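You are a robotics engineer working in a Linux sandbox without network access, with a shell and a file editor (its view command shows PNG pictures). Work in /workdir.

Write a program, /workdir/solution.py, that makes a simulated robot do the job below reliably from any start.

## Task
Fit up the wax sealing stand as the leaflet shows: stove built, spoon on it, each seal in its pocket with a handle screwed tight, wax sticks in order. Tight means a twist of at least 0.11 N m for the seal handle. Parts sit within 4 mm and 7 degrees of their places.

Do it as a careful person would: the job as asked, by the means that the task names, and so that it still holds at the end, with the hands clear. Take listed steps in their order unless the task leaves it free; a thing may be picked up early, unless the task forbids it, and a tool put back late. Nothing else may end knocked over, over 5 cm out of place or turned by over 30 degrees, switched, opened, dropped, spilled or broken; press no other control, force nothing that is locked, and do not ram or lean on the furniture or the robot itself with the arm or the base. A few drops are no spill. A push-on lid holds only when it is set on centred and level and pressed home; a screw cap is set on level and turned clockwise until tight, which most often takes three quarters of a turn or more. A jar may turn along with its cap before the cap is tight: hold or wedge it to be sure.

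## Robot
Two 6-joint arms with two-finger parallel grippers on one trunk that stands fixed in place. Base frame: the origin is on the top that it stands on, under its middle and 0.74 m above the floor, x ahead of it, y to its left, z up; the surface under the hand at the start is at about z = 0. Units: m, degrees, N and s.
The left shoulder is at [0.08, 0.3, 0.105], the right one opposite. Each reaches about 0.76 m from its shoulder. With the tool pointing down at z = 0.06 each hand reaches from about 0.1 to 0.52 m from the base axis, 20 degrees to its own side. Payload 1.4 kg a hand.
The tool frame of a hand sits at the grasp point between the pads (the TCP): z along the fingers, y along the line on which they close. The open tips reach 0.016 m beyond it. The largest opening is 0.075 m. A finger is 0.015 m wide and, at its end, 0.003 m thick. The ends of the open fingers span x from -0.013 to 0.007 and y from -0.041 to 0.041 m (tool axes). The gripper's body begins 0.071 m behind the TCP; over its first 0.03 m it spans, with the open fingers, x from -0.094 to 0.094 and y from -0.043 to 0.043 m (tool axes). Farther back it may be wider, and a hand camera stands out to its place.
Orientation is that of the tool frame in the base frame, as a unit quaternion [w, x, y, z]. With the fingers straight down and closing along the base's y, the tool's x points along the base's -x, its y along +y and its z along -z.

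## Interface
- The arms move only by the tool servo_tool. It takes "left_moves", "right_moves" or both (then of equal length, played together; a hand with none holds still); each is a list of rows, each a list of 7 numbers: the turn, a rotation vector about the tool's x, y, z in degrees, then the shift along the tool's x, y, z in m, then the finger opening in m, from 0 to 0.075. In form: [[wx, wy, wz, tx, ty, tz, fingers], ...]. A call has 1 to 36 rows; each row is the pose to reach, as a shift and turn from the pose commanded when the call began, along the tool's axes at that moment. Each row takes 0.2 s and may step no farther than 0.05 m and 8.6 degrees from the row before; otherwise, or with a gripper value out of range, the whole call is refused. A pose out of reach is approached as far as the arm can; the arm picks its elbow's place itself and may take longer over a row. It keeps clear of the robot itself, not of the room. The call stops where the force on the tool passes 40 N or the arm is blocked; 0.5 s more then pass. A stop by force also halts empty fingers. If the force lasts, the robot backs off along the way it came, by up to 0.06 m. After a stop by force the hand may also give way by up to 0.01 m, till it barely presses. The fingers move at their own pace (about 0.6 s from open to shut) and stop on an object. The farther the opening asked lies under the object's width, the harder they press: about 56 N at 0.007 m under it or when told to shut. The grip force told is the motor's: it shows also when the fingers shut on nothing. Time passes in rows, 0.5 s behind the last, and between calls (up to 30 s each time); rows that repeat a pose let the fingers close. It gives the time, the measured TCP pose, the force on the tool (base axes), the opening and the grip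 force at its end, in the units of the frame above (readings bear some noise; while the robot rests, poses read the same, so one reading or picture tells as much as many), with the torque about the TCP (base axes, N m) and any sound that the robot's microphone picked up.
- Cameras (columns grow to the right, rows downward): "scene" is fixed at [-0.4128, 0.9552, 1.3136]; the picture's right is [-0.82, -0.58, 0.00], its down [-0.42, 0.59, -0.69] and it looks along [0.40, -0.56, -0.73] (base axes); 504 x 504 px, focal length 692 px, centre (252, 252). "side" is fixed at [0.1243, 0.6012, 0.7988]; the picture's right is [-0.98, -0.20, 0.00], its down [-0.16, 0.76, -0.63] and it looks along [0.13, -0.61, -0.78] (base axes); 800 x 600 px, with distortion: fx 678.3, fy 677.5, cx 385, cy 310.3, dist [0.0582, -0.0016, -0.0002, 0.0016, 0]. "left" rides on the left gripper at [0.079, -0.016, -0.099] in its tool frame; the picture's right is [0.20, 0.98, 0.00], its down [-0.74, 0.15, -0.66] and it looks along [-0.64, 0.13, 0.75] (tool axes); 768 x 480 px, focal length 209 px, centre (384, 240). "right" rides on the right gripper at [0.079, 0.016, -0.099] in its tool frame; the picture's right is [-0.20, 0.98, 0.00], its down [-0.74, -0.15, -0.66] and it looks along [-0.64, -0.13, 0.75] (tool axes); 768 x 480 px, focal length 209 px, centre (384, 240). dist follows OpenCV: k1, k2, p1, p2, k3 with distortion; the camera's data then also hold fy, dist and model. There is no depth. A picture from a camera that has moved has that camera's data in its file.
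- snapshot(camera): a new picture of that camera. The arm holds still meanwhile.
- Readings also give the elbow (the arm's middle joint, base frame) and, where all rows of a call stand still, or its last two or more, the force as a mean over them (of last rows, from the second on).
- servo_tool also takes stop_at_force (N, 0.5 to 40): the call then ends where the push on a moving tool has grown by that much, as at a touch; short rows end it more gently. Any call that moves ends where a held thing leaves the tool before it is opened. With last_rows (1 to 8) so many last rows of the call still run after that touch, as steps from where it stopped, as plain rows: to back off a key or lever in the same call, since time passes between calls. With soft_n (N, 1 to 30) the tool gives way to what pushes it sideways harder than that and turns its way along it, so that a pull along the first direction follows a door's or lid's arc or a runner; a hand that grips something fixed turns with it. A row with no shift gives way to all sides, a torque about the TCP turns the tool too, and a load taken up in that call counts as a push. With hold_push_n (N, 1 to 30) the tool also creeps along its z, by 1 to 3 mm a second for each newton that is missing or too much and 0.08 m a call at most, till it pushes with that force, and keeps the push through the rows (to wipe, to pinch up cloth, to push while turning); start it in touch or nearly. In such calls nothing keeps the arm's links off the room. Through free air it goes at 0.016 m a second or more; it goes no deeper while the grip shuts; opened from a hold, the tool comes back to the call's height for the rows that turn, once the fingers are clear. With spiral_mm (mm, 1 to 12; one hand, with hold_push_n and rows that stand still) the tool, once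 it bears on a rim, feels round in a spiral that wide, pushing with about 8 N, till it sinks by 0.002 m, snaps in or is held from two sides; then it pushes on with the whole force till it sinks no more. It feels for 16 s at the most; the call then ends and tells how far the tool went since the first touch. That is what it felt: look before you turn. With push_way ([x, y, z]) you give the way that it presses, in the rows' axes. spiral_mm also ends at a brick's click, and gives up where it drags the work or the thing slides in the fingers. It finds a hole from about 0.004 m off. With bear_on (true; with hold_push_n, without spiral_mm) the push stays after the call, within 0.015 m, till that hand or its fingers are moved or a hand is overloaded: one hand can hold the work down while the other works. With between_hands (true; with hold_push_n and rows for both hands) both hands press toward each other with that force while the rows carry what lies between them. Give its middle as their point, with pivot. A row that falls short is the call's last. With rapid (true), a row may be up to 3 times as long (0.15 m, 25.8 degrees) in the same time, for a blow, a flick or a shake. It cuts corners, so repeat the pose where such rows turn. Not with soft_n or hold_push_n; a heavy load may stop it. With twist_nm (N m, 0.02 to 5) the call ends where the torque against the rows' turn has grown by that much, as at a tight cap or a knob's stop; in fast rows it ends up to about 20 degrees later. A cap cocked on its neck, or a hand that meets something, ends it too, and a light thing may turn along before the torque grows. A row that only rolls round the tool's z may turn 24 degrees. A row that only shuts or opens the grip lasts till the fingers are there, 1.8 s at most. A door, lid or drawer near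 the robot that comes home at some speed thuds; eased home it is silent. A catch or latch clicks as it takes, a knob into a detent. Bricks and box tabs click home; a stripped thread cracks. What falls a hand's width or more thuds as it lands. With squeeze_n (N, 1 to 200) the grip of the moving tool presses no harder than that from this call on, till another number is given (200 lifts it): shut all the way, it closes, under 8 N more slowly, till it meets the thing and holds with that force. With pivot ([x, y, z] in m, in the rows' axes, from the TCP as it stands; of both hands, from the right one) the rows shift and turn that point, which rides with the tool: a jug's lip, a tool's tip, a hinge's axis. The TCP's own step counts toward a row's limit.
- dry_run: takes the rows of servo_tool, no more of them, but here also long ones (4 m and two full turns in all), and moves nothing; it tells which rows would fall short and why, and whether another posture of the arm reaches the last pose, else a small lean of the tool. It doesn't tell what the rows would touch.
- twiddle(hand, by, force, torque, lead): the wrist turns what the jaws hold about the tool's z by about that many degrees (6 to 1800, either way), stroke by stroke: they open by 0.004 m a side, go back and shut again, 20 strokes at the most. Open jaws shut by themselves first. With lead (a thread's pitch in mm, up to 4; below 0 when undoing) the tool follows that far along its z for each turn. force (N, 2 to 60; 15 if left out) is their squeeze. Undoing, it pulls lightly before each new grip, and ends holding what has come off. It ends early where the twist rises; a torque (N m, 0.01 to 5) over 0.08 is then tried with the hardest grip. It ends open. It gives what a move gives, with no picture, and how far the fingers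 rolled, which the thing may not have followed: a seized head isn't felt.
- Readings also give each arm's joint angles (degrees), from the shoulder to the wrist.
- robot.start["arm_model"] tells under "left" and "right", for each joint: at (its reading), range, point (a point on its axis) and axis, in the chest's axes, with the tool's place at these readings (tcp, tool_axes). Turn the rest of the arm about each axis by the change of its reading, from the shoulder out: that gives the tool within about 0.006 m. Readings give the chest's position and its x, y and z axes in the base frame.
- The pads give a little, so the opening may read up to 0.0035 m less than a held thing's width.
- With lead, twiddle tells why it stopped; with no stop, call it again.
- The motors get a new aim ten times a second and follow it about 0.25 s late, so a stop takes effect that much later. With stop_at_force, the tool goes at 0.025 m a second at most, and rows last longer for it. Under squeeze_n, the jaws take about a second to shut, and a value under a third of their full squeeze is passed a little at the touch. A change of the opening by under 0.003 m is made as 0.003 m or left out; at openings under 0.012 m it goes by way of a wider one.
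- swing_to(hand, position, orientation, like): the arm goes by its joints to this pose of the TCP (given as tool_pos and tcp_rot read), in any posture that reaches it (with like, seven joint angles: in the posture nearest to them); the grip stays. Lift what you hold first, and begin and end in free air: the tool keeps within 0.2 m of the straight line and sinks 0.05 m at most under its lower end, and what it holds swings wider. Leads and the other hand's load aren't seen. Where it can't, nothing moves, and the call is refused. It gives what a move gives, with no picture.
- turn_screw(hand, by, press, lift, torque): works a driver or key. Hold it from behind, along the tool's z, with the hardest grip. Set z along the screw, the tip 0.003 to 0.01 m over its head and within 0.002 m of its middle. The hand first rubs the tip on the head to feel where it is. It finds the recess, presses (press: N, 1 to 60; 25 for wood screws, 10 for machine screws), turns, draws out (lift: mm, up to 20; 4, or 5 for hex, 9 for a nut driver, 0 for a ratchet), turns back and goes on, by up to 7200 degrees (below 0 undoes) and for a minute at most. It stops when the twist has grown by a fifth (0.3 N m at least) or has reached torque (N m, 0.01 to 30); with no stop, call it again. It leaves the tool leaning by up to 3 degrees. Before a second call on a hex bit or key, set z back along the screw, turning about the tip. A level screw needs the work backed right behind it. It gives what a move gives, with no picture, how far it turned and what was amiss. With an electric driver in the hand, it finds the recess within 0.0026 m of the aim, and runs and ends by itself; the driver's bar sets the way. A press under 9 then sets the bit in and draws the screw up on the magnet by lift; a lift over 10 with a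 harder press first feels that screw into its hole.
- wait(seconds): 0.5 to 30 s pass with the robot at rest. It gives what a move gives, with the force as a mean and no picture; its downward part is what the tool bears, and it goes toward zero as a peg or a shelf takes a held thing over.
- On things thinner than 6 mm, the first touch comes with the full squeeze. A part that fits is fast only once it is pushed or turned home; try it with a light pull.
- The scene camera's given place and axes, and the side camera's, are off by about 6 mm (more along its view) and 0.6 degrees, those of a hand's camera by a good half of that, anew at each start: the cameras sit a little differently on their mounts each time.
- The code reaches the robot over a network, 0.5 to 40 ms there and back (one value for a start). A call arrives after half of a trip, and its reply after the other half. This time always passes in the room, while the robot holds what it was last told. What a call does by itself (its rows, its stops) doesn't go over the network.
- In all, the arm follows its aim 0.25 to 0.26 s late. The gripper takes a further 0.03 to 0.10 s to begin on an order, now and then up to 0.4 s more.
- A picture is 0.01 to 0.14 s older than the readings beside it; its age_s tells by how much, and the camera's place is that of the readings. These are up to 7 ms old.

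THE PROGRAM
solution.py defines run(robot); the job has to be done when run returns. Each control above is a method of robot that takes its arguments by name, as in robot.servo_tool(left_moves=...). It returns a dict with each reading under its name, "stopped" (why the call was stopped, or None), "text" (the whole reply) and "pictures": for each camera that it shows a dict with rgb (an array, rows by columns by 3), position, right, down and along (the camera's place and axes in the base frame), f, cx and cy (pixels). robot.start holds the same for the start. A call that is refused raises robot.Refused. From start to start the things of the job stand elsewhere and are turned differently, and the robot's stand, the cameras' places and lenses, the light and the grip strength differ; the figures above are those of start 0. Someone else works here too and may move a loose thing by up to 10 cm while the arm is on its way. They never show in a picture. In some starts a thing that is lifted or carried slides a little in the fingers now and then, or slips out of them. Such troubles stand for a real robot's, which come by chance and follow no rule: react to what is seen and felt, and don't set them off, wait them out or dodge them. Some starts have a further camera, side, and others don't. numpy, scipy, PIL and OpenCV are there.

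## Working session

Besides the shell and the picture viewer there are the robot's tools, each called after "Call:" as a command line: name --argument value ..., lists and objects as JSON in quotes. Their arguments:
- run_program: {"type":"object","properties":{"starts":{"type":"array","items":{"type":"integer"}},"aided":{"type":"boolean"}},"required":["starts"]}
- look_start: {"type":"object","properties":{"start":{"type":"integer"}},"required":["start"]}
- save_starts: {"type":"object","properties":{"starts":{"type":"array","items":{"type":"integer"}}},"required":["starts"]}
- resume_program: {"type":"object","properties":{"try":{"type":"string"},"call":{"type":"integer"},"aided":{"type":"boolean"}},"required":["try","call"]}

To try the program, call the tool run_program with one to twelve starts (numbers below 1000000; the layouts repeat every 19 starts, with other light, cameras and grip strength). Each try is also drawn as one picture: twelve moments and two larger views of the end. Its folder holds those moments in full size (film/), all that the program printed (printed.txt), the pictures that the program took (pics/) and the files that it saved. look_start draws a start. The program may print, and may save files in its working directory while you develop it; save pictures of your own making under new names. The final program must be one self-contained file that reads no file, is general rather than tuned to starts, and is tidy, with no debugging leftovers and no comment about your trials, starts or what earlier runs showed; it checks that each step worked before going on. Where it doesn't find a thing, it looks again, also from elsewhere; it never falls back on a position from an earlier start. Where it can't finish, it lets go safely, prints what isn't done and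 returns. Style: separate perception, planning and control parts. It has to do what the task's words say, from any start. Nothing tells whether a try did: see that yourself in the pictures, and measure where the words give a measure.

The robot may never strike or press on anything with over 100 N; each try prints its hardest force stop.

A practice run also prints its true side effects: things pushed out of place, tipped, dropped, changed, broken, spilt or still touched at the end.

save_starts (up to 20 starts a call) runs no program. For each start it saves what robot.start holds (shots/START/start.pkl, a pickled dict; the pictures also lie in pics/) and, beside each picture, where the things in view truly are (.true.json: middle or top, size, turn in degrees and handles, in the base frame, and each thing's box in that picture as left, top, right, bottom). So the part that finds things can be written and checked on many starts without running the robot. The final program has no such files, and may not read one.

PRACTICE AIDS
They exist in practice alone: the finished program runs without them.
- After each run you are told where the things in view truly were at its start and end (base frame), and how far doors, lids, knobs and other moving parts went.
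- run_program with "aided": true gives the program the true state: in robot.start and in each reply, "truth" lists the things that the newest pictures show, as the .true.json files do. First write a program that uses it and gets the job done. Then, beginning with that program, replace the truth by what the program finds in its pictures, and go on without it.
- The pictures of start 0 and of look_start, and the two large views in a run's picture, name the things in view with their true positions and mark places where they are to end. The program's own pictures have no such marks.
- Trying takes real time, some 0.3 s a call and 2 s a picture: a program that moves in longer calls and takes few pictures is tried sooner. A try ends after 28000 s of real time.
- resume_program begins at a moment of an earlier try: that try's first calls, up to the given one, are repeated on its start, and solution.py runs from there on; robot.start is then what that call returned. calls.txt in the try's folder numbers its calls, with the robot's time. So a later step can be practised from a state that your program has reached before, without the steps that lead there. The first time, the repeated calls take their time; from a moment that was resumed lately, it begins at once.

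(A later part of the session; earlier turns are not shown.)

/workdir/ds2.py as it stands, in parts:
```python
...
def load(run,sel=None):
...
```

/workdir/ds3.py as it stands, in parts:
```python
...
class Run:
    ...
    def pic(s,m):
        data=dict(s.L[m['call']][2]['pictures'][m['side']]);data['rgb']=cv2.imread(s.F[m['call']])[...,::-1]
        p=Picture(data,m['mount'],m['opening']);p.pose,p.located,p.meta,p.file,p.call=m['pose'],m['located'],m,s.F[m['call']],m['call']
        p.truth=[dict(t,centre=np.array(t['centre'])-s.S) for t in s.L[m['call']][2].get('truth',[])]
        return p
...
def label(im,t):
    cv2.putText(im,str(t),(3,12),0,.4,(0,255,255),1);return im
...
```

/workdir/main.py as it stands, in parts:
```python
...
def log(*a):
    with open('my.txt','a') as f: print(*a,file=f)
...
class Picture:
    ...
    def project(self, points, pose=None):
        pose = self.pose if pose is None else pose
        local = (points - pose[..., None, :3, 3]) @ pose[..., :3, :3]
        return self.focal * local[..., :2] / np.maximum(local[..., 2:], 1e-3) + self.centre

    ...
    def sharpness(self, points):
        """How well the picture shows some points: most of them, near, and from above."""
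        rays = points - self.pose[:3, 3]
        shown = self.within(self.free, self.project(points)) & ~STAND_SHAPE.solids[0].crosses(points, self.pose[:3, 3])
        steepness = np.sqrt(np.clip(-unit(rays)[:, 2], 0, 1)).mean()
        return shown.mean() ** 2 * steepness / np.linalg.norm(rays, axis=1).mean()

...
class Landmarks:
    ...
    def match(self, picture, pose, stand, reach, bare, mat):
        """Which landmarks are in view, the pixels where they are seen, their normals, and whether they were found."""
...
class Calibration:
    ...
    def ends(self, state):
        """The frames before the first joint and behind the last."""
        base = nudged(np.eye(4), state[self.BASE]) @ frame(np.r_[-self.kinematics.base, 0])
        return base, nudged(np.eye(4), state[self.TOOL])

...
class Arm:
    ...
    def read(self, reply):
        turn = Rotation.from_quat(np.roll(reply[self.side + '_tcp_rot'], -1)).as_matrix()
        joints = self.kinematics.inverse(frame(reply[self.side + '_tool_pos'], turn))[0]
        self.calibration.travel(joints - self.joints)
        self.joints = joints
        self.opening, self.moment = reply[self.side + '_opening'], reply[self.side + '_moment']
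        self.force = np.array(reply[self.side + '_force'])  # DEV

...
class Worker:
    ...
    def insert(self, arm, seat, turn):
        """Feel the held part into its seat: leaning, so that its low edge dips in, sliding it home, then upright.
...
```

```bash
cd /workdir && for r in runs/024*; do echo "== $r"; grep -B5 -A1 "TROUBLE" $r/my.txt | cut -c1-170; done
```

```text
== runs/024_start2000
    track hexagon seal 0.2 -0.1 0.0 | -0.0 -0.1 0.1 335 0.59
  pick 0 0.6 -0.5 1.1 | -0.2 -0.2 0.1 [13  9  0 11 81 63]
  gripped 0.0063 0.006
   in hand -0.3 -0.1 0.0 | 0.0 -0.2 -0.0 63 0.51 0.55 0.3 0.0063  
  STOP stopped in row 6 (right hand): the held thing left the tool; the commanded pose is now the measured one 0.0 [1.4 0.2 1.1]
TROUBLE stopped in row 6 (right hand): the held thing left the tool; the commanded pose is now the measured one t 321/209 attempt:2381 fill:2371 place:2257 insert:2222 tr
 survey 3 0.24 4 0
== runs/024_start2001
      oval seal [ -83. -200.   22.] [0. 0. 1.] 367 0.73 0.81 True
      tea light [-127.   -7.   17.] [-0.  0.  1.] 352 0.65 0.86 True
stock [('red wax stick', array([ 15., 265.,  54.]), ''), ('green wax stick', array([ 60., 265.,  54.]), ''), ('blue wax stick', array([-30., 265.,  54.]), ''), ('stove le
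tea light right 1.36 [[54.0, -9.0, 136.0, 24.0, 92.0, 3.0], [40.0, 19.0, 100.0, 32.0, 88.0, -5.0]] t 99/44
    track tea light 0.0 0.0 0.0 | 0.0 -0.0 -0.0 92 0.00
TROUBLE the tea light is not where it was t 124/46 attempt:2381 fill:2370 pick:2086
 survey 2 0.24 3 0
--
  down -0.5 -0.1 -7.9 | 0.0 0.2 0.0 [-1.3  1.   4.4] [ 0.1  0.3 -0.1]
    track oval seal -0.2 -0.2 -0.1 | -0.1 -0.2 0.3 111 0.71
  seated True 
seal handle right 1.51 [[-44.0, 17.0, 117.0, 60.0, 70.0, 56.0], [31.0, -11.0, 138.0, -6.0, 92.0, -0.0]] t 421/267
    track seal handle 0.1 0.0 0.0 | 0.0 -0.0 -0.0 101 0.21
TROUBLE the seal handle is not where it was t 428/269 attempt:2381 fill:2370 pick:2086
 survey 3 0.24 3 0
== runs/024_start2002
  down -0.7 0.6 -8.8 | 0.4 0.4 -0.0 [-1.2 -0.2  0.7] [-0.5  0.6 10.2]
    track oval seal -0.1 -0.2 -0.2 | 0.6 -0.2 0.2 122 0.70
  seated True 
seal handle right 2.39 [[8.0, 26.0, 99.0, 67.0, 91.0, -9.0], [53.0, 16.0, 115.0, -11.0, 137.0, 21.0]] t 371/256
    track seal handle -0.1 0.0 -0.0 | 0.0 0.0 -0.1 114 0.26
TROUBLE the seal handle is not where it was t 377/258 attempt:2381 fill:2370 pick:2086
 survey 2 0.24 2 0
--
      seal handle [ -89. -320.   20.] [-1.   0.1  0.1] 277 0.60 0.78 True
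      seal handle [  -6. -355.   20.] [-0.9  0.4  0.1] 344 0.69 0.78 True
 seek 0.13 [('seal handle', array([ -89., -320.,   20.]), ''), ('seal handle', array([  -6., -355.,   20.]), '')]
seal handle right 2.64 [[13.0, 19.0, 104.0, 44.0, 110.0, 56.0], [60.0, 44.0, 75.0, 58.0, 149.0, -95.0]] t 392/267
    track seal handle 0.0 0.0 0.0 | -0.0 -0.0 0.0 125 0.07
TROUBLE the seal handle is not where it was t 399/269 attempt:2381 fill:2370 pick:2086
 survey 2 0.24 2 0
== runs/024_start2003
  down -0.4 -0.2 -7.8 | -0.1 0.4 -0.0 [1.4 2.2 1. ] [-1.   0.5  7. ]
    track oval seal 0.2 -0.3 -0.1 | 0.6 -0.3 0.0 120 0.69
  seated True 
seal handle right 1.96 [[12.0, -21.0, 147.0, 18.0, 82.0, -8.0], [59.0, 41.0, 73.0, 62.0, 140.0, -88.0]] t 356/247
    track seal handle 0.2 -0.4 0.0 | -0.0 0.0 -0.2 105 0.31
TROUBLE the seal handle is not where it was t 361/249 attempt:2381 fill:2370 pick:2086
 survey 1 0.24 2 0
--
      seal handle [ -81. -270.   20.] [0.2 1.  0.1] 420 0.23 0.23 True
      seal handle [-100. -283.   44.] [0. 0. 1.] 286 0.13 0.04 False
 seek 0.13 [('seal handle', array([ -70., -264.,   21.]), '')]
seal handle right 2.08 [[20.0, 2.0, 128.0, 13.0, 97.0, 14.0], [59.0, 41.0, 73.0, 62.0, 140.0, -88.0]] t 379/261
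    track seal handle 0.0 -0.2 -0.0 | -0.0 0.0 -0.1 90 0.14
TROUBLE the seal handle is not where it was t 394/263 attempt:2381 fill:2370 pick:2086
 survey 2 0.24 2 0
--
 survey 28 0.28 4 0
      seal handle [  19. -231.   20.] [-1.   0.2  0.1] 456 0.64 0.75 True
 seek 0.13 [('seal handle', array([  19., -231.,   20.]), '')]
seal handle right 2.15 [[3.0, 12.0, 117.0, 15.0, 97.0, 13.0], [59.0, 41.0, 73.0, 61.0, 140.0, -89.0]] t 409/272
    track seal handle 0.0 -0.2 -0.0 | -0.0 -0.0 -0.0 91 0.15
TROUBLE the seal handle is not where it was t 415/274 attempt:2381 fill:2370 pick:2086
 survey 2 0.24 2 0
== runs/024_start2004
    track square seal 0.0 0.0 0.0 | 0.1 -0.1 0.2 247 0.76
  pick 0 1.0 0.6 0.5 | 0.0 0.1 0.1 [66 12  0  2 95 79]
  gripped 0.0061 0.006
   in hand 0.1 -0.1 -0.0 | 0.0 0.0 -0.0 59 0.77 0.77 0.1 0.0061  
  STOP stopped in row 6 (right hand): the held thing left the tool; the commanded pose is now the measured one 0.0 [-1.6 -1.6 -0.8]
TROUBLE stopped in row 6 (right hand): the held thing left the tool; the commanded pose is now the measured one t 309/201 attempt:2381 fill:2371 place:2257 insert:2222 tr
 survey 1 0.24 2 0
== runs/024_start2005
    track stove plate -0.1 -0.2 -0.1 | -0.0 -0.1 0.1 522 0.78
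  pick 0 -0.1 -0.1 1.0 | 0.2 0.1 0.1 [ 0  0  0  5 14 51]
  gripped 0.0542 0.055
   in hand 0.1 -0.1 -0.1 | 0.1 0.3 -0.1 152 0.72 0.73 0.3 0.0542  
  STOP stopped in row 8 (right hand): the held thing left the tool; the commanded pose is now the measured one 0.0 [-0.5 -1.4 -0.9]
TROUBLE stopped in row 8 (right hand): the held thing left the tool; the commanded pose is now the measured one t 299/178 attempt:2381 fill:2371 place:2257 insert:2222 tr
 survey 1 0.24 2 0
--
    track stove plate 0.2 -0.0 0.1 | 0.1 -0.1 -0.2 521 0.75
  pick 0 -0.5 -0.2 0.0 | -0.0 0.3 -0.0 [ 0  0  0 12 27 63]
  gripped 0.0542 0.055
   in hand 0.2 -0.1 0.0 | 0.0 -0.2 -0.0 149 0.73 0.73 0.2 0.0542  
  STOP stopped in row 8 (right hand): the held thing left the tool; the commanded pose is now the measured one 0.0 [ 0.2 -0.6 -1.5]
TROUBLE stopped in row 8 (right hand): the held thing left the tool; the commanded pose is now the measured one t 366/220 attempt:2381 fill:2371 place:2257 insert:2222 tr
 survey 1 0.24 2 0
--
   stroke 3.38 0.4 0.0 0.8 | -0.0 0.1 -0.0 0.0246 0.03 [-0.1  0.9  2. ] 
   stroke 3.80 -0.5 -0.2 -1.3 | 0.0 -0.0 -0.0 0.0246 0.21 [-0.1  0.9  2.2] 
    track seal handle -0.2 0.1 -0.2 | 0.2 -0.0 -0.0 254 0.64
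 staging seal handle right [-180.  -224.9   17. ] 2.1764729917455545 inf
    track seal handle 0.0 -0.0 -0.0 | 0.0 -0.0 -0.0 132 0.17
TROUBLE the seal handle is not where it was t 960/527 attempt:2381 fill:2367 plan:2357 pick:2086
 survey 1 0.24 2 0
--
    track seal handle -0.2 0.2 0.2 | -0.0 -0.1 -0.3 507 0.57
  pick 0 -0.3 -0.2 1.9 | -0.1 -0.1 0.1 [ 0  0  0 22 17 69]
  gripped 0.0244 0.026
   in hand -0.0 0.1 -1.2 | 0.0 -0.2 0.1 96 0.61 0.71 1.4 0.0244  
  STOP stopped in row 25 (right hand): the held thing left the tool; the commanded pose is now the measured one 0.0 [0.6 0.  2.7]
TROUBLE stopped in row 25 (right hand): the held thing left the tool; the commanded pose is now the measured one t 999/547 attempt:2381 fill:2367 plan:2358 set_down:2169 
 survey 1 0.24 2 0
== runs/024_start2006
  down -0.6 -0.4 -7.9 | 0.2 0.0 0.1 [-2.2 -1.1  0.4] [-1.7  1.3 11.7]
    track square seal -0.1 -0.2 -0.1 | 0.3 -0.3 0.4 109 0.66
  seated True 
hexagon seal right 1.56 [[16.0, 13.0, 110.0, 25.0, 97.0, 17.0], [25.0, 15.0, 103.0, 30.0, 87.0, -2.0]] t 291/188
    track hexagon seal 0.0 0.0 0.0 | 0.0 0.0 0.0 90 0.00
TROUBLE the hexagon seal is not where it was t 295/190 attempt:2381 fill:2370 pick:2086
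 survey 1 0.24 2 0
== runs/024_start2007
  down -0.3 0.1 -8.0 | 0.1 0.4 -0.0 [0.6 1.6 2. ] [-0.6  0.7  6.2]
    track oval seal -0.1 -0.2 -0.1 | 0.1 -0.2 -0.0 112 0.74
  seated True 
seal handle right 2.00 [[-37.0, -1.0, 132.0, 26.0, 66.0, -38.0], [-3.0, 21.0, 105.0, 60.0, 38.0, 86.0]] t 380/247
    track seal handle 0.0 -0.1 -0.0 | -0.0 0.0 -0.0 89 0.13
TROUBLE the seal handle is not where it was t 386/249 attempt:2381 fill:2370 pick:2086
 survey 2 0.24 2 0
== runs/024_start2008
      oval seal [ -60. -200.   22.] [0. 0. 1.] 376 0.68 0.80 True
      tea light [-196.  111.   17.] [-0.  0.  1.] 350 0.61 0.83 True
stock [('red wax stick', array([ 15., 265.,  54.]), ''), ('green wax stick', array([ 60., 265.,  54.]), ''), ('blue wax stick', array([-30., 265.,  54.]), ''), ('stove le
tea light left 1.40 [[67.0, -15.0, 141.0, 25.0, 89.0, 0.0], [44.0, 24.0, 93.0, 34.0, 89.0, -0.0]] t 90/42
    track tea light 0.0 -0.0 0.0 | -0.0 -0.0 0.0 90 0.00
TROUBLE the tea light is not where it was t 130/46 attempt:2381 fill:2370 pick:2086
 survey 2 0.24 2 0
--
  pick 0.012 0.2 0.7 1.7 | 0.1 -0.6 0.5 [ 16  20   0   7 179  75]
    track oval seal 0.2 -0.1 -0.1 | -0.0 -0.0 -0.4 257 0.67
  pick 0 0.6 0.5 1.2 | 0.2 -0.3 0.2 [ 14  21   0   8 181  78]
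  gripped 0.0063 0.006
  STOP stopped in row 8 (right hand): the held thing left the tool; the commanded pose is now the measured one 0.0 [-0.4 -1.1 -1.2]
TROUBLE stopped in row 8 (right hand): the held thing left the tool; the commanded pose is now the measured one t 372/242 attempt:2381 fill:2370 pick:2103 line:1925 _foll
 survey 2 0.24 2 0
== runs/024_start2009
  down -0.4 0.1 -8.0 | -0.0 0.2 0.1 [-1.2 -0.8  2.6] [ 0.2 -0.  -0.4]
    track hexagon seal -0.2 0.1 -0.2 | 0.0 -0.2 -0.2 114 0.67
  seated True 
oval seal right 1.42 [[1.0, 19.0, 104.0, 28.0, 87.0, -2.0], [26.0, 4.0, 117.0, 30.0, 86.0, -2.0]] t 402/258
    track oval seal 0.0 -0.0 0.0 | -0.0 -0.0 0.0 92 0.02
TROUBLE the oval seal is not where it was t 405/260 attempt:2381 fill:2370 pick:2086
 survey 1 0.24 2 0
== runs/024_start2010
      oval seal [-113. -199.   23.] [0. 0. 1.] 334 0.76 0.75 True
      tea light [-200.  199.   17.] [0. 0. 1.] 275 0.74 0.62 True
stock [('red wax stick', array([ 15., 265.,  54.]), ''), ('green wax stick', array([ 60., 265.,  54.]), ''), ('blue wax stick', array([-30., 265.,  54.]), ''), ('stove le
tea light left 1.64 [[55.0, -21.0, 143.0, 39.0, 112.0, 45.0], [40.0, 33.0, 80.0, 39.0, 87.0, -5.0]] t 95/44
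    track tea light -0.0 -0.0 -0.0 | -0.0 0.0 -0.0 90 0.00
TROUBLE the tea light is not where it was t 117/47 attempt:2381 fill:2370 pick:2086
 survey 1 0.24 2 0
== runs/024_start2011
  pick 0.012 1.1 -0.1 1.6 | 0.1 -0.2 -0.2 [ 55   7   0   3 150  78]
    track square seal -0.0 -0.0 0.0 | 0.1 -0.1 0.3 242 0.80
  pick 0 0.1 -0.3 0.4 | 0.0 -0.0 -0.2 [ 34   1   0   4 145  79]
  gripped 0.0063 0.006
  STOP stopped in row 6 (right hand): the held thing left the tool; the commanded pose is now the measured one 0.0 [ 0.5  0.6 -1.5]
TROUBLE stopped in row 6 (right hand): the held thing left the tool; the commanded pose is now the measured one t 297/188 attempt:2381 fill:2370 pick:2103 line:1925 _foll
 survey 5 0.24 3 0
```

```bash
cd /workdir && cat > tmp/slips.py <<'EOF'
import glob,re,collections
C=collections.Counter();D=collections.Counter();S=collections.Counter()
for d in sorted(glob.glob('/workdir/runs/02[0-4]*')):
    try: L=open(d+'/my.txt').read().split('\n')
    except: continue
    cur=None;key=None;ev=[]
    for l in L:
        m=re.match(r'(\S.*) (left|right) \d',l) or re.match(r' staging (.*) (left|right)',l)
        if m: cur=m[1].split()[-1]
        if l.startswith('  gripped'): key=(cur,l.split()[-1]);C[key]+=1;n=sum(C.values())
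        if 'STOP' in l and 'left the tool' in l: D[key]+=1;ev.append(('OUT',key))
        if l.startswith('   WITNESS'):
            v=[float(x) for x in l.split(']')[1].split('|')[0].split()];a=[float(x) for x in l.split('|')[1].split()[:3]]
            if max(map(abs,v))>2.5 or max(map(abs,a))>3: S[key]+=1;ev.append(('slid',key[0],v,a))
    print(d.split('/')[-1],ev)
for k in sorted(C): print(k,C[k],'out',D[k],'slid',S[k])
EOF
./py tmp/slips.py | cut -c1-330; for r in runs/024*; do echo -n "$r: "; grep -B1 "track seal handle" $r/my.txt | grep "stroke " | sed 's/\[.*//' | awk '{printf "%s@%s  ", $NF, $2}'; echo; done
```

```text
020_start49 [('slid', 'spoon', [0.1, -4.7, 1.5], [19.7, 0.3, 6.8])]
020_start50 []
020_start71 []
020_start75 []
021_start26 []
021_start32 []
021_start34 []
021_start88 [('slid', 'spoon', [0.1, -2.8, -0.8], [13.8, -0.3, 0.1])]
022_start32 []
022_start35 []
022_start36 []
022_start38 [('slid', 'spoon', [-1.4, 3.6, 0.2], [-15.7, -1.3, 9.6])]
022_start39 [('OUT', ('seal', '0.006'))]
022_start41 [('OUT', ('stick', '0.011'))]
022_start43 [('slid', 'spoon', [-0.9, 1.2, -0.8], [-5.5, -2.5, 2.0]), ('slid', 'spoon', [-1.2, 1.4, -0.3], [-6.4, -1.4, 2.5]), ('slid', 'spoon', [-2.2, 2.2, 0.4], [-10.0, -1.9, 3.8])]
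022_start46 [('slid', 'handle', [-3.4, -0.1, -5.5], [0.0, -5.7, 0.0]), ('slid', 'handle', [3.7, -0.0, 5.0], [0.0, 5.5, 0.0]), ('slid', 'spoon', [0.8, -2.4, -0.6], [10.9, 2.0, -3.8])]
023_start1011 []
023_start1012 [('slid', 'light', [-0.8, 0.1, -0.5], [-0.1, -3.9, 0.0]), ('OUT', ('handle', '0.026'))]
023_start1013 []
023_start1014 []
023_start38 []
023_start39 [('OUT', ('seal', '0.006')), ('OUT', ('handle', '0.026')), ('slid', 'handle', [-5.5, -0.0, 2.3], [-0.0, -5.1, 0.0])]
023_start40 [('OUT', ('light', '0.038')), ('OUT', ('handle', '0.026')), ('slid', 'handle', [-3.2, -0.2, 2.9], [0.1, -2.7, -0.1]), ('slid', 'handle', [-3.5, -0.3, -1.1], [0.1, 0.2, -0.1]), ('slid', 'stick', [-4.2, 0.2, 1.4], [-0.1, -4.7, 0.1]), ('slid', 'stick', [5.2, -0.4, 1.3], [0.2, 0.5, -0.1]), ('slid', 'stick', [5.7, 0.8, -1
023_start43 []
024_start2000 [('OUT', ('seal', '0.006'))]
024_start2001 [('slid', 'handle', [-2.8, -0.2, 1.2], [0.1, -0.1, -0.1]), ('slid', 'handle', [-1.0, -0.1, 8.4], [0.0, -8.6, -0.1])]
024_start2002 []
024_start2003 [('slid', 'spoon', [-0.5, -3.8, 0.8], [17.9, 2.3, -6.5])]
024_start2004 [('OUT', ('seal', '0.006')), ('slid', 'spoon', [1.5, 0.9, 0.6], [-4.7, 0.0, 0.1])]
024_start2005 [('OUT', ('plate', '0.055')), ('OUT', ('plate', '0.055')), ('OUT', ('handle', '0.026')), ('slid', 'spoon', [0.4, 2.0, 3.0], [-10.3, 1.1, -1.8])]
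024_start2006 [('slid', 'spoon', [2.5, 4.0, -3.1], [-15.5, 3.2, -5.0])]
024_start2007 []
024_start2008 [('OUT', ('seal', '0.006'))]
024_start2009 [('slid', 'light', [-1.4, 0.1, 0.3], [-0.0, -3.1, 0.0]), ('slid', 'spoon', [-1.9, -5.8, -5.2], [24.6, -0.3, -14.3])]
024_start2010 []
024_start2011 [('OUT', ('seal', '0.006'))]
('handle', '0.016') 3 out 0 slid 0
('handle', '0.026') 116 out 4 slid 7
('leg', '0.008') 105 out 0 slid 0
('light', '0.038') 36 out 1 slid 2
('plate', '0.055') 36 out 2 slid 0
('seal', '0.006') 111 out 6 slid 0
('seal', '0.022') 2 out 0 slid 0
('seal', '0.025') 1 out 0 slid 0
('spoon', '0.012') 41 out 0 slid 12
('stick', '0.011') 107 out 1 slid 4
runs/024_start2000: 0.17@5.06  0.21@3.80  0.19@3.80  
runs/024_start2001: 0.20@4.64  0.22@4.64  0.17@4.22  
runs/024_start2002: 0.18@3.75  0.23@3.80  0.19@3.80  
runs/024_start2003: 0.28@3.91  0.22@3.80  0.23@3.80  
runs/024_start2004: 0.24@5.06  0.26@3.80  0.26@3.80  
runs/024_start2005: 0.28@3.66  0.21@3.80  0.18@3.80  
runs/024_start2006: 0.25@3.80  0.21@4.64  0.17@4.64  
runs/024_start2007: 0.30@3.80  0.26@3.80  0.21@3.80  
runs/024_start2008: 0.18@4.22  0.21@3.80  0.19@3.80  
runs/024_start2009: 0.18@4.47  0.18@3.80  0.20@5.48  
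runs/024_start2010: 0.17@5.48  0.23@4.64  0.17@5.48  
runs/024_start2011: 0.19@3.80  0.18@4.64  0.21@3.80  
```

```bash
cd /workdir && ./py tmp/audit.py '024*' | grep -v twist | cut -c1-170
```

```text
== 024_start2000 ['END [] 1409/744']
  165 ! hexagon seal  STOP stopped in row 6 (right hand): the held thing left the tool; the commanded pose is now the measured one 0.0 [1.4 0.2 1.1]
  166 ! hexagon seal TROUBLE stopped in row 6 (right hand): the held thing left the tool; the commanded pose is now the measured one t 321/209 attempt:2381 fill:2371 plac
  248 ! seal handle  staging seal handle right [-180. -184.9 17. ] 1.728647436746766 7.480481467022685
  279 again seal handle  hover -150.0 1.1 -0.1 1.1 | 0.1 -0.3 -0.2 [ 0 30 1 5 40 78] [-1.4 1.3 4.6]
  299 ! seal handle  staging seal handle right [-180. -184.9 17. ] 2.1804943222994924 inf
== 024_start2001 ['END [] 1452/723']
  27 weak tea light  track tea light 0.0 0.0 0.0 | 0.0 0 0 92 0.00
  28 ! tea light TROUBLE the tea light is not where it was t 124/46 attempt:2381 fill:2370 pick:2086
  35 weak tea light  track tea light 0.0 0 0.0 | -0.1 0.0 0 90 0.34
  37 weak tea light  track tea light 0.0 0.0 0 | -0.1 0.1 0 182 0.38
  39 weak tea light  track tea light 0.2 0 0 | -0.2 0.1 0 274 0.41
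  184 weak seal handle  track seal handle 0.1 0.0 0.0 | 0.0 0 0 101 0.21
  185 ! seal handle TROUBLE the seal handle is not where it was t 428/269 attempt:2381 fill:2370 pick:2086
  187 weak seal handle  track seal handle 0 -0.1 0 | 0.0 0 0.0 143 0.27
  188 weak seal handle  track seal handle 0.2 -0.2 0.0 | 0 0 -0.1 307 0.28
  243 slid seal handle  WITNESS 2 [ -8. 217. -117.] -2.8 -0.2 1.2 | 0.1 -0.1 -0.1 152 0.34 0.47 
  245 again seal handle  hover -180.0 0.5 1.2 0.1 | 0.0 0.7 0.0 [ 0 22 0 3 49 74] [0. 0.2 1.1]
  251 again seal handle  hover 120.0 2.3 0.6 2.0 | 0.3 -0.7 0.1 [ 0 20 0 2 50 76] [0. 0.2 1. ]
  255 slid seal handle  WITNESS 2 [ -30. 211. -120.] -1.0 -0.1 8.4 | 0.0 -8.6 -0.1 159 0.18 0.49 
  257 again seal handle  hover -150.0 -1.8 -0.8 0.3 | 0 0.4 0 [ 0 20 0 6 61 70] [-0. 0.3 0.7]
  289 miss seal handle  pick 0 1.2 -0.7 2.3 | -0.2 -0.4 -0.2 [ 33 32 0 2 276 87]
== 024_start2002 ['END [] 1234/645']
  153 miss hexagon seal  pick 0 1.4 1.6 1.3 | 0.1 -0.2 0.1 [38 13 0 2 87 80]
  189 weak seal handle  track seal handle -0.1 0.0 0 | 0.0 0.0 -0.1 114 0.26
  190 ! seal handle TROUBLE the seal handle is not where it was t 377/258 attempt:2381 fill:2370 pick:2086
  192 weak seal handle  track seal handle -0.1 0.2 0 | 0 0 -0.1 263 0.18
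  198 weak seal handle  track seal handle 0.0 0.0 0.0 | 0 0 0.0 125 0.07
  199 ! seal handle TROUBLE the seal handle is not where it was t 399/269 attempt:2381 fill:2370 pick:2086
== 024_start2003 ['END [] 1248/657']
  175 weak seal handle  track seal handle 0.2 -0.4 0.0 | 0 0.0 -0.2 105 0.31
  176 ! seal handle TROUBLE the seal handle is not where it was t 361/249 attempt:2381 fill:2370 pick:2086
  190 weak seal handle  track seal handle 0.0 -0.2 0 | 0 0.0 -0.1 90 0.14
  191 ! seal handle TROUBLE the seal handle is not where it was t 394/263 attempt:2381 fill:2370 pick:2086
  198 weak seal handle  track seal handle 0.0 -0.2 0 | 0 0 0 91 0.15
  199 ! seal handle TROUBLE the seal handle is not where it was t 415/274 attempt:2381 fill:2370 pick:2086
  215 miss seal handle  pick 0 -1.6 -1.0 -1.5 | -0.1 0.5 -0.3 [ 0 0 0 1 182 68]
  259 weak seal handle  track seal handle 0.1 0.3 0.4 | -0.3 0.2 0 167 0.41
  315 slid melting spoo  WITNESS 2 [-161. -249. -72.] -0.5 -3.8 0.8 | 17.9 2.3 -6.5 165 0.19 0.46 
== 024_start2004 ['END [] 1340/708']
  39 slid tea light  WITNESS 2 [-98. 193. -34.] 0.6 0.0 -0.8 | 0.0 2.6 0 110 0.50 0.57 
  133 ! square seal  STOP stopped in row 6 (right hand): the held thing left the tool; the commanded pose is now the measured one 0.0 [-1.6 -1.6 -0.8]
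  134 ! square seal TROUBLE stopped in row 6 (right hand): the held thing left the tool; the commanded pose is now the measured one t 309/201 attempt:2381 fill:2371 place
  305 miss melting spoo  pick 0 2.5 1.4 0.2 | 0.3 -0.2 0.3 [ 0 2 11 36 294 75]
  309 slid melting spoo  WITNESS 2 [-156. -238. -78.] 1.5 0.9 0.6 | -4.7 0.0 0.1 213 0.36 0.53 
  361 weak green wax st  track green wax stick 0.7 0.0 -0.1 | 0 -0.7 0.5 143 0.40
== 024_start2005 ['END [] 1491/827']
  128 ! stove plate  STOP stopped in row 8 (right hand): the held thing left the tool; the commanded pose is now the measured one 0.0 [-0.5 -1.4 -0.9]
  129 ! stove plate TROUBLE stopped in row 8 (right hand): the held thing left the tool; the commanded pose is now the measured one t 299/178 attempt:2381 fill:2371 place
  150 ! stove plate  STOP stopped in row 8 (right hand): the held thing left the tool; the commanded pose is now the measured one 0.0 [ 0.2 -0.6 -1.5]
  151 ! stove plate TROUBLE stopped in row 8 (right hand): the held thing left the tool; the commanded pose is now the measured one t 366/220 attempt:2381 fill:2371 place
  283 miss seal handle  pick 0 3.3 -2.2 2.6 | 0 -0.6 -0.2 [ 0 0 0 1 98 75]
  309 ! seal handle  staging seal handle right [-180. -224.9 17. ] 2.1764729917455545 inf
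  310 weak seal handle  track seal handle 0.0 0 0 | 0.0 0 0 132 0.17
  311 ! seal handle TROUBLE the seal handle is not where it was t 960/527 attempt:2381 fill:2367 plan:2357 pick:2086
  323 ! seal handle  staging seal handle right [-180. -224.9 17. ] 2.0151876992786946 inf
  336 ! seal handle  STOP stopped in row 25 (right hand): the held thing left the tool; the commanded pose is now the measured one 0.0 [0.6 0. 2.7]
  337 ! seal handle TROUBLE stopped in row 25 (right hand): the held thing left the tool; the commanded pose is now the measured one t 999/547 attempt:2381 fill:2367 plan
  360 slid seal handle  WITNESS 2 [ 1. 159. -85.] -1.4 0 1.8 | 0.0 -3.0 0 157 0.41 0.47 
  362 again seal handle  hover -180.0 1.5 -0.1 1.2 | -0.2 0.0 -0.1 [35 37 10 3 72 80] [-0.3 0.4 3.2]
  394 slid melting spoo  WITNESS 2 [-116. -302. -258.] 0.4 2.0 3.0 | -10.3 1.1 -1.8 177 0.36 0.56 
  404 weak red wax stic  track red wax stick -0.1 -0.2 0.1 | 0 0.0 -0.3 89 0.41
  413 miss red wax stic  pick 0 -3.0 0.1 -1.5 | 0.1 0.5 -1.1 [ 0 9 66 14 79 70]
  424 again red wax stic  hover 45.0 0.2 0.8 0.7 | 0.2 -0.2 0.1 [ 23 28 90 3 139 73] [-0.2 0.5 0.7]
== 024_start2006 ['END [] 1290/650']
  136 weak hexagon seal  track hexagon seal 0.0 0.0 0.0 | 0.0 0.0 0.0 90 0.00
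  137 ! hexagon seal TROUBLE the hexagon seal is not where it was t 295/190 attempt:2381 fill:2370 pick:2086
  194 again seal handle  hover -179.0 2.6 1.0 2.4 | 0.4 -0.7 -0.1 [ 4 23 21 0 8 62] [-1.6 1.1 12.2]
  297 miss melting spoo  pick 0 1.9 1.0 2.6 | -0.2 -0.2 0.1 [ 0 15 81 37 163 86]
  301 slid melting spoo  WITNESS 2 [139. 154. -13.] 2.5 4.0 -3.1 | -15.5 3.2 -5.0 281 0.35 0.54 
== 024_start2007 ['END [] 1333/679']
  28 weak tea light  track tea light 0 0.1 0.0 | -0.1 0.0 0 90 0.34
  30 weak tea light  track tea light -0.1 0.2 0.0 | -0.1 0.0 0 180 0.39
  32 weak tea light  track tea light -0.1 0.2 0.0 | -0.2 0.1 0 270 0.41
  180 weak seal handle  track seal handle 0.0 -0.1 0 | 0 0.0 0 89 0.13
  181 ! seal handle TROUBLE the seal handle is not where it was t 386/249 attempt:2381 fill:2370 pick:2086
  228 miss seal handle  pick 0 -0.7 0.5 3.0 | 0.0 0.2 0.4 [ 0 2 0 0 156 65]
  254 ! seal handle  staging seal handle right [-197.6 -330.4 17. ] 4.07711891070829 inf
  264 miss seal handle  pick 0 -0.6 -1.0 2.4 | -0.4 0 -0.4 [ 0 0 0 16 144 75]
  314 miss melting spoo  pick 0 1.1 -0.3 2.2 | 0 -0.2 0.1 [ 0 0 22 6 99 78]
== 024_start2008 ['END [] 1290/659']
  34 weak tea light  track tea light 0.0 0 0.0 | 0 0 0.0 90 0.00
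  35 ! tea light TROUBLE the tea light is not where it was t 130/46 attempt:2381 fill:2370 pick:2086
  184 ! oval seal  STOP stopped in row 8 (right hand): the held thing left the tool; the commanded pose is now the measured one 0.0 [-0.4 -1.1 -1.2]
  185 ! oval seal TROUBLE stopped in row 8 (right hand): the held thing left the tool; the commanded pose is now the measured one t 372/242 attempt:2381 fill:2370 pick:
  226 again seal handle  hover -179.0 0.2 0.8 0 | 0.3 -0.1 0.1 [11 30 15 4 12 62] [-1.1 1. 9.1]
== 024_start2009 ['END [] 1377/703']
  34 slid tea light  WITNESS 2 [ -58. -221. -62.] -1.4 0.1 0.3 | 0 -3.1 0.0 127 0.58 0.64 
  84 ! stove leg  seated False 
  159 weak oval seal  track oval seal 0.0 0 0.0 | 0 0 0.0 92 0.02
  160 ! oval seal TROUBLE the oval seal is not where it was t 405/260 attempt:2381 fill:2370 pick:2086
  257 miss seal handle  pick 0 0.6 0.2 2.2 | 0.1 -0.3 -0.3 [ 0 12 0 13 118 79]
  297 slid melting spoo  WITNESS 2 [-120. -139. -5.] -1.9 -5.8 -5.2 | 24.6 -0.3 -14.3 209 0.17 0.43 
== 024_start2010 ['END [] 1496/749']
  22 weak tea light  track tea light 0 0 0 | 0 0.0 0 90 0.00
  23 ! tea light TROUBLE the tea light is not where it was t 117/47 attempt:2381 fill:2370 pick:2086
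  97 miss stove leg  pick 0 -2.1 0.8 -0.5 | 0.2 0.4 -0.4 [ 0 9 46 9 40 70]
  126 again stove plate  hover 30.0 0.1 0.3 0.1 | -0.1 -0.1 -0.2 [90 37 61 4 52 75] [-0.1 0.4 1.2]
  241 miss seal handle  pick 0 0.3 -0.6 3.0 | -0.2 -0.1 0.3 [ 0 1 0 7 105 76]
  253 again seal handle  hover 150.0 2.6 1.6 3.7 | 0.7 -1.1 0.1 [ 0 24 0 2 64 77] [0.3 0.3 2.9]
  257 again seal handle  hover -150.0 1.7 1.2 2.1 | 0.4 -0.5 -0.1 [ 0 25 0 2 55 76] [0.3 0.3 2.9]
  289 miss seal handle  pick 0 0 0.7 2.1 | 0.1 -0.2 -0.6 [ 0 5 0 1 163 80]
== 024_start2011 ['END [] 1240/647']
  120 ! square seal  STOP stopped in row 6 (right hand): the held thing left the tool; the commanded pose is now the measured one 0.0 [ 0.5 0.6 -1.5]
  121 ! square seal TROUBLE stopped in row 6 (right hand): the held thing left the tool; the commanded pose is now the measured one t 297/188 attempt:2381 fill:2370 pick:
```

```bash
cd /workdir; cat ds3.py | head -40; cat > tmp/snd.py <<'EOF'
import pickle,glob,collections,numpy as np
for d in sorted(glob.glob('/workdir/runs/024*')):
    L=pickle.load(open(d+'/log.pkl','rb'))
    keys=collections.Counter(k for n,a,r in L for k in r)
    ev=[(i,r[k]) for i,(n,a,r) in enumerate(L) for k in r if 'sound' in k or 'heard' in k]
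    mx=max(np.linalg.norm(r[s+'_force']) for n,a,r in L for s in('left','right') if s+'_force' in r)
    print(d[-9:],'maxF %.1f'%mx,ev)
print(keys)
EOF
./py tmp/snd.py
```

```text
from ds2 import *
class Run:
    def __init__(s,run):
        d=s.d=glob.glob(f'/workdir/runs/{run}')[0];s.L=pickle.load(open(d+'/log.pkl','rb'));s.M=pickle.load(open(d+'/pics.pkl','rb'))
        files=[f for f in sorted(glob.glob(d+'/pics/*.png'),key=lambda f:int(f.split('/')[-1].split('_')[0])) if '/000_' not in f]
        s.F=dict(zip([i for i,l in enumerate(s.L) if l[0]=='snapshot'],files))
        s.S=next((np.array(t['centre'])*[1,1,0] for n,k,r in s.L for t in r.get('truth',[]) if t['name']=='sealing stand'),None)
    def pic(s,m):
        data=dict(s.L[m['call']][2]['pictures'][m['side']]);data['rgb']=cv2.imread(s.F[m['call']])[...,::-1]
        p=Picture(data,m['mount'],m['opening']);p.pose,p.located,p.meta,p.file,p.call=m['pose'],m['located'],m,s.F[m['call']],m['call']
        p.truth=[dict(t,centre=np.array(t['centre'])-s.S) for t in s.L[m['call']][2].get('truth',[])]
        return p
    def pics(s,a,b): return [s.pic(m) for m in s.M if a<=m['call']<=b]
    def scene(s,p):
        sc=Scene();sc.landmarks.stand=p.meta['stand'].copy();sc.unseen=[];sc.robot=frame([-s.S[0],-s.S[1],0]);return sc
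def label(im,t):
    cv2.putText(im,str(t),(3,12),0,.4,(0,255,255),1);return im
def views_of(R,c,n=3,a=0,b=9999,pred=lambda m:True):
    def key(m):
        l=carry(inv(m['pose']),c);u=208.7*l[:2]/max(l[2],1e-3)
        return np.linalg.norm(l)+(l[2]<.03 or abs(u[0])>330 or u[1]<-200 or u[1]>60)*9
    return [R.pic(m) for m in sorted([m for m in R.M if a<=m['call']<=b and pred(m)],key=key)[:n]]
start2000 maxF 5.4 []
start2001 maxF 8.5 []
start2002 maxF 6.8 []
start2003 maxF 7.9 []
start2004 maxF 8.1 []
start2005 maxF 7.7 [(178, 'thud'), (220, 'thud')]
start2006 maxF 7.5 []
start2007 maxF 8.0 []
start2008 maxF 8.7 []
start2009 maxF 7.7 []
start2010 maxF 7.2 []
start2011 maxF 8.1 []
Counter({'stopped': 648, 'text': 648, 'pictures': 648, 'time_s': 384, 'left_tool_pos': 384, 'left_tcp_rot': 384, 'left_force': 384, 'left_moment': 384, 'left_opening': 384, 'left_gripper_force': 384, 'left_joint angles': 384, 'left_elbow': 384, 'right_tool_pos': 384, 'right_tcp_rot': 384, 'right_force': 384, 'right_moment': 384, 'right_opening': 384, 'right_gripper_force': 384, 'right_joint angles': 384, 'right_elbow': 384, 'chest position': 384, 'chest axes': 384, 'left_mean force': 381, 'right_mean force': 381, "right joints allow a turn about the tool's z of": 257, 'taken': 241, "left joints allow a turn about the tool's z of": 126, 'every row is in reach': 23, 'arm_model': 1, 'stopped in row 6 (right hand)': 1})
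```

```bash
cd /workdir && cat > tmp/drops.py <<'EOF'
import pickle,glob,numpy as np
np.set_printoptions(suppress=True,precision=3,linewidth=200)
for d in sorted(glob.glob('/workdir/runs/02[2-4]*')):
    try: L=pickle.load(open(d+'/log.pkl','rb'))
    except: continue
    for i,(n,a,r) in enumerate(L):
        if r.get('stopped') and 'left the tool' in r['stopped']:
            s='right' if 'right_moves' in a else 'left'
            g=max(j for j in range(i) if 'squeeze_n' in L[j][1] and L[j][1].get(s+'_moves',[[1]*7])[0][6]==0)
            p=[L[j][2] for j in range(i) if 'time_s' in L[j][2]][-1]
            print(d[-12:],i,r['stopped'][11:18],'of',len(a[s+'_moves']),'grip at',L[g][2][s+'_tool_pos'],'w',L[g][2][s+'_opening'],'F',L[g][2][s+'_gripper_force'],'t since %.1f'%(r['time_s']-L[g][2]['time_s']),'rise',np.subtract(r[s+'_tool_pos'],L[g][2][s+'_tool_pos']),r.get('sound',''))
EOF
./py tmp/drops.py
```

```text
/022_start39 196 row 8 ( of 14 grip at [0.4944, -0.1758, 0.0419] w 0.0062 F 51.0 t since 4.7 rise [-0.034  0.154  0.069] 
/022_start41 671 row 5 ( of 31 grip at [0.378, 0.2039, 0.0913] w 0.0103 F 28.3 t since 4.3 rise [-0.059  0.022  0.115] 
23_start1012 437 row 26  of 36 grip at [0.2235, -0.294, 0.0268] w 0.0244 F 58.2 t since 8.9 rise [0.185 0.07  0.12 ] 
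/023_start39 191 row 5 ( of 14 grip at [0.492, -0.1755, 0.042] w 0.0062 F 51.3 t since 4.1 rise [-0.011  0.08   0.06 ] 
/023_start39 299 row 5 ( of 30 grip at [0.4037, -0.2654, 0.027] w 0.0245 F 50.7 t since 4.5 rise [0.01  0.032 0.051] 
/023_start40 52 row 10  of 22 grip at [0.284, 0.2922, 0.0345] w 0.0368 F 9.6 t since 5.9 rise [ 0.068 -0.088  0.105] 
/023_start40 292 row 6 ( of 8 grip at [0.3953, -0.2795, 0.0252] w 0.0246 F 52.8 t since 1.5 rise [-0.     0.     0.029] 
24_start2000 209 row 6 ( of 13 grip at [0.4942, -0.2791, 0.0448] w 0.0063 F 58.4 t since 4.5 rise [-0.02   0.074  0.072] 
24_start2004 201 row 6 ( of 13 grip at [0.3795, -0.1888, 0.0436] w 0.0061 F 56.2 t since 4.4 rise [0.018 0.101 0.069] 
24_start2005 178 row 8 ( of 25 grip at [0.159, -0.0542, 0.03] w 0.0542 F 57.0 t since 5.0 rise [0.012 0.024 0.124] 
24_start2005 220 row 8 ( of 26 grip at [0.1108, -0.1061, 0.0224] w 0.0542 F 57.1 t since 4.9 rise [0.012 0.02  0.132] 
24_start2005 547 row 25  of 28 grip at [0.5414, -0.3295, 0.0252] w 0.0244 F 56.8 t since 8.7 rise [-0.313  0.043  0.027] 
24_start2008 242 row 8 ( of 8 grip at [0.2985, -0.2622, 0.0427] w 0.0063 F 58.6 t since 2.0 rise [-0.    -0.     0.028] 
24_start2011 188 row 6 ( of 8 grip at [0.3527, -0.1907, 0.0448] w 0.0063 F 51.8 t since 1.5 rise [-0.002 -0.     0.027] 
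```

```bash
cd /workdir && cat > tmp/ends.py <<'EOF'
import sys;sys.path.insert(0,'/workdir')
from ds3 import *
ims=[]
for d in sorted(glob.glob('/workdir/runs/'+sys.argv[1])):
    R=Run(d.split('/')[-1]);c=np.array([-0.02,0.06,0.065]);M=R.M[-12:]
    last=max(i for i,m in enumerate(R.M) if m['load']);M=R.M[last+3:]
    def key(m):
        p=R.pic(m);pts=np.array([[-.044,y,.1] for y in(.032,.072,.112)]+[[.025,.04,.09],[.025,.13,.09]])
        return -p.sharpness(pts)
    p=R.pic(min(M,key=key));u=p.project(c[None])[0].astype(int)
    im=cv2.imread(p.file);x=np.clip(u[0]-170,0,768-340);y=np.clip(u[1]-120,0,480-240)
    ims.append(label(cv2.resize(im[y:y+240,x:x+340],None,fx=1.3,fy=1.3),d[-4:]+' '+p.meta['side']))
while len(ims)%3: ims.append(0*ims[0])
cv2.imwrite('/workdir/tmp/ends.png',np.vstack([np.hstack(ims[i:i+3]) for i in range(0,len(ims),3)]))
EOF
./py tmp/ends.py '024*'
```

```text
(no output)
```

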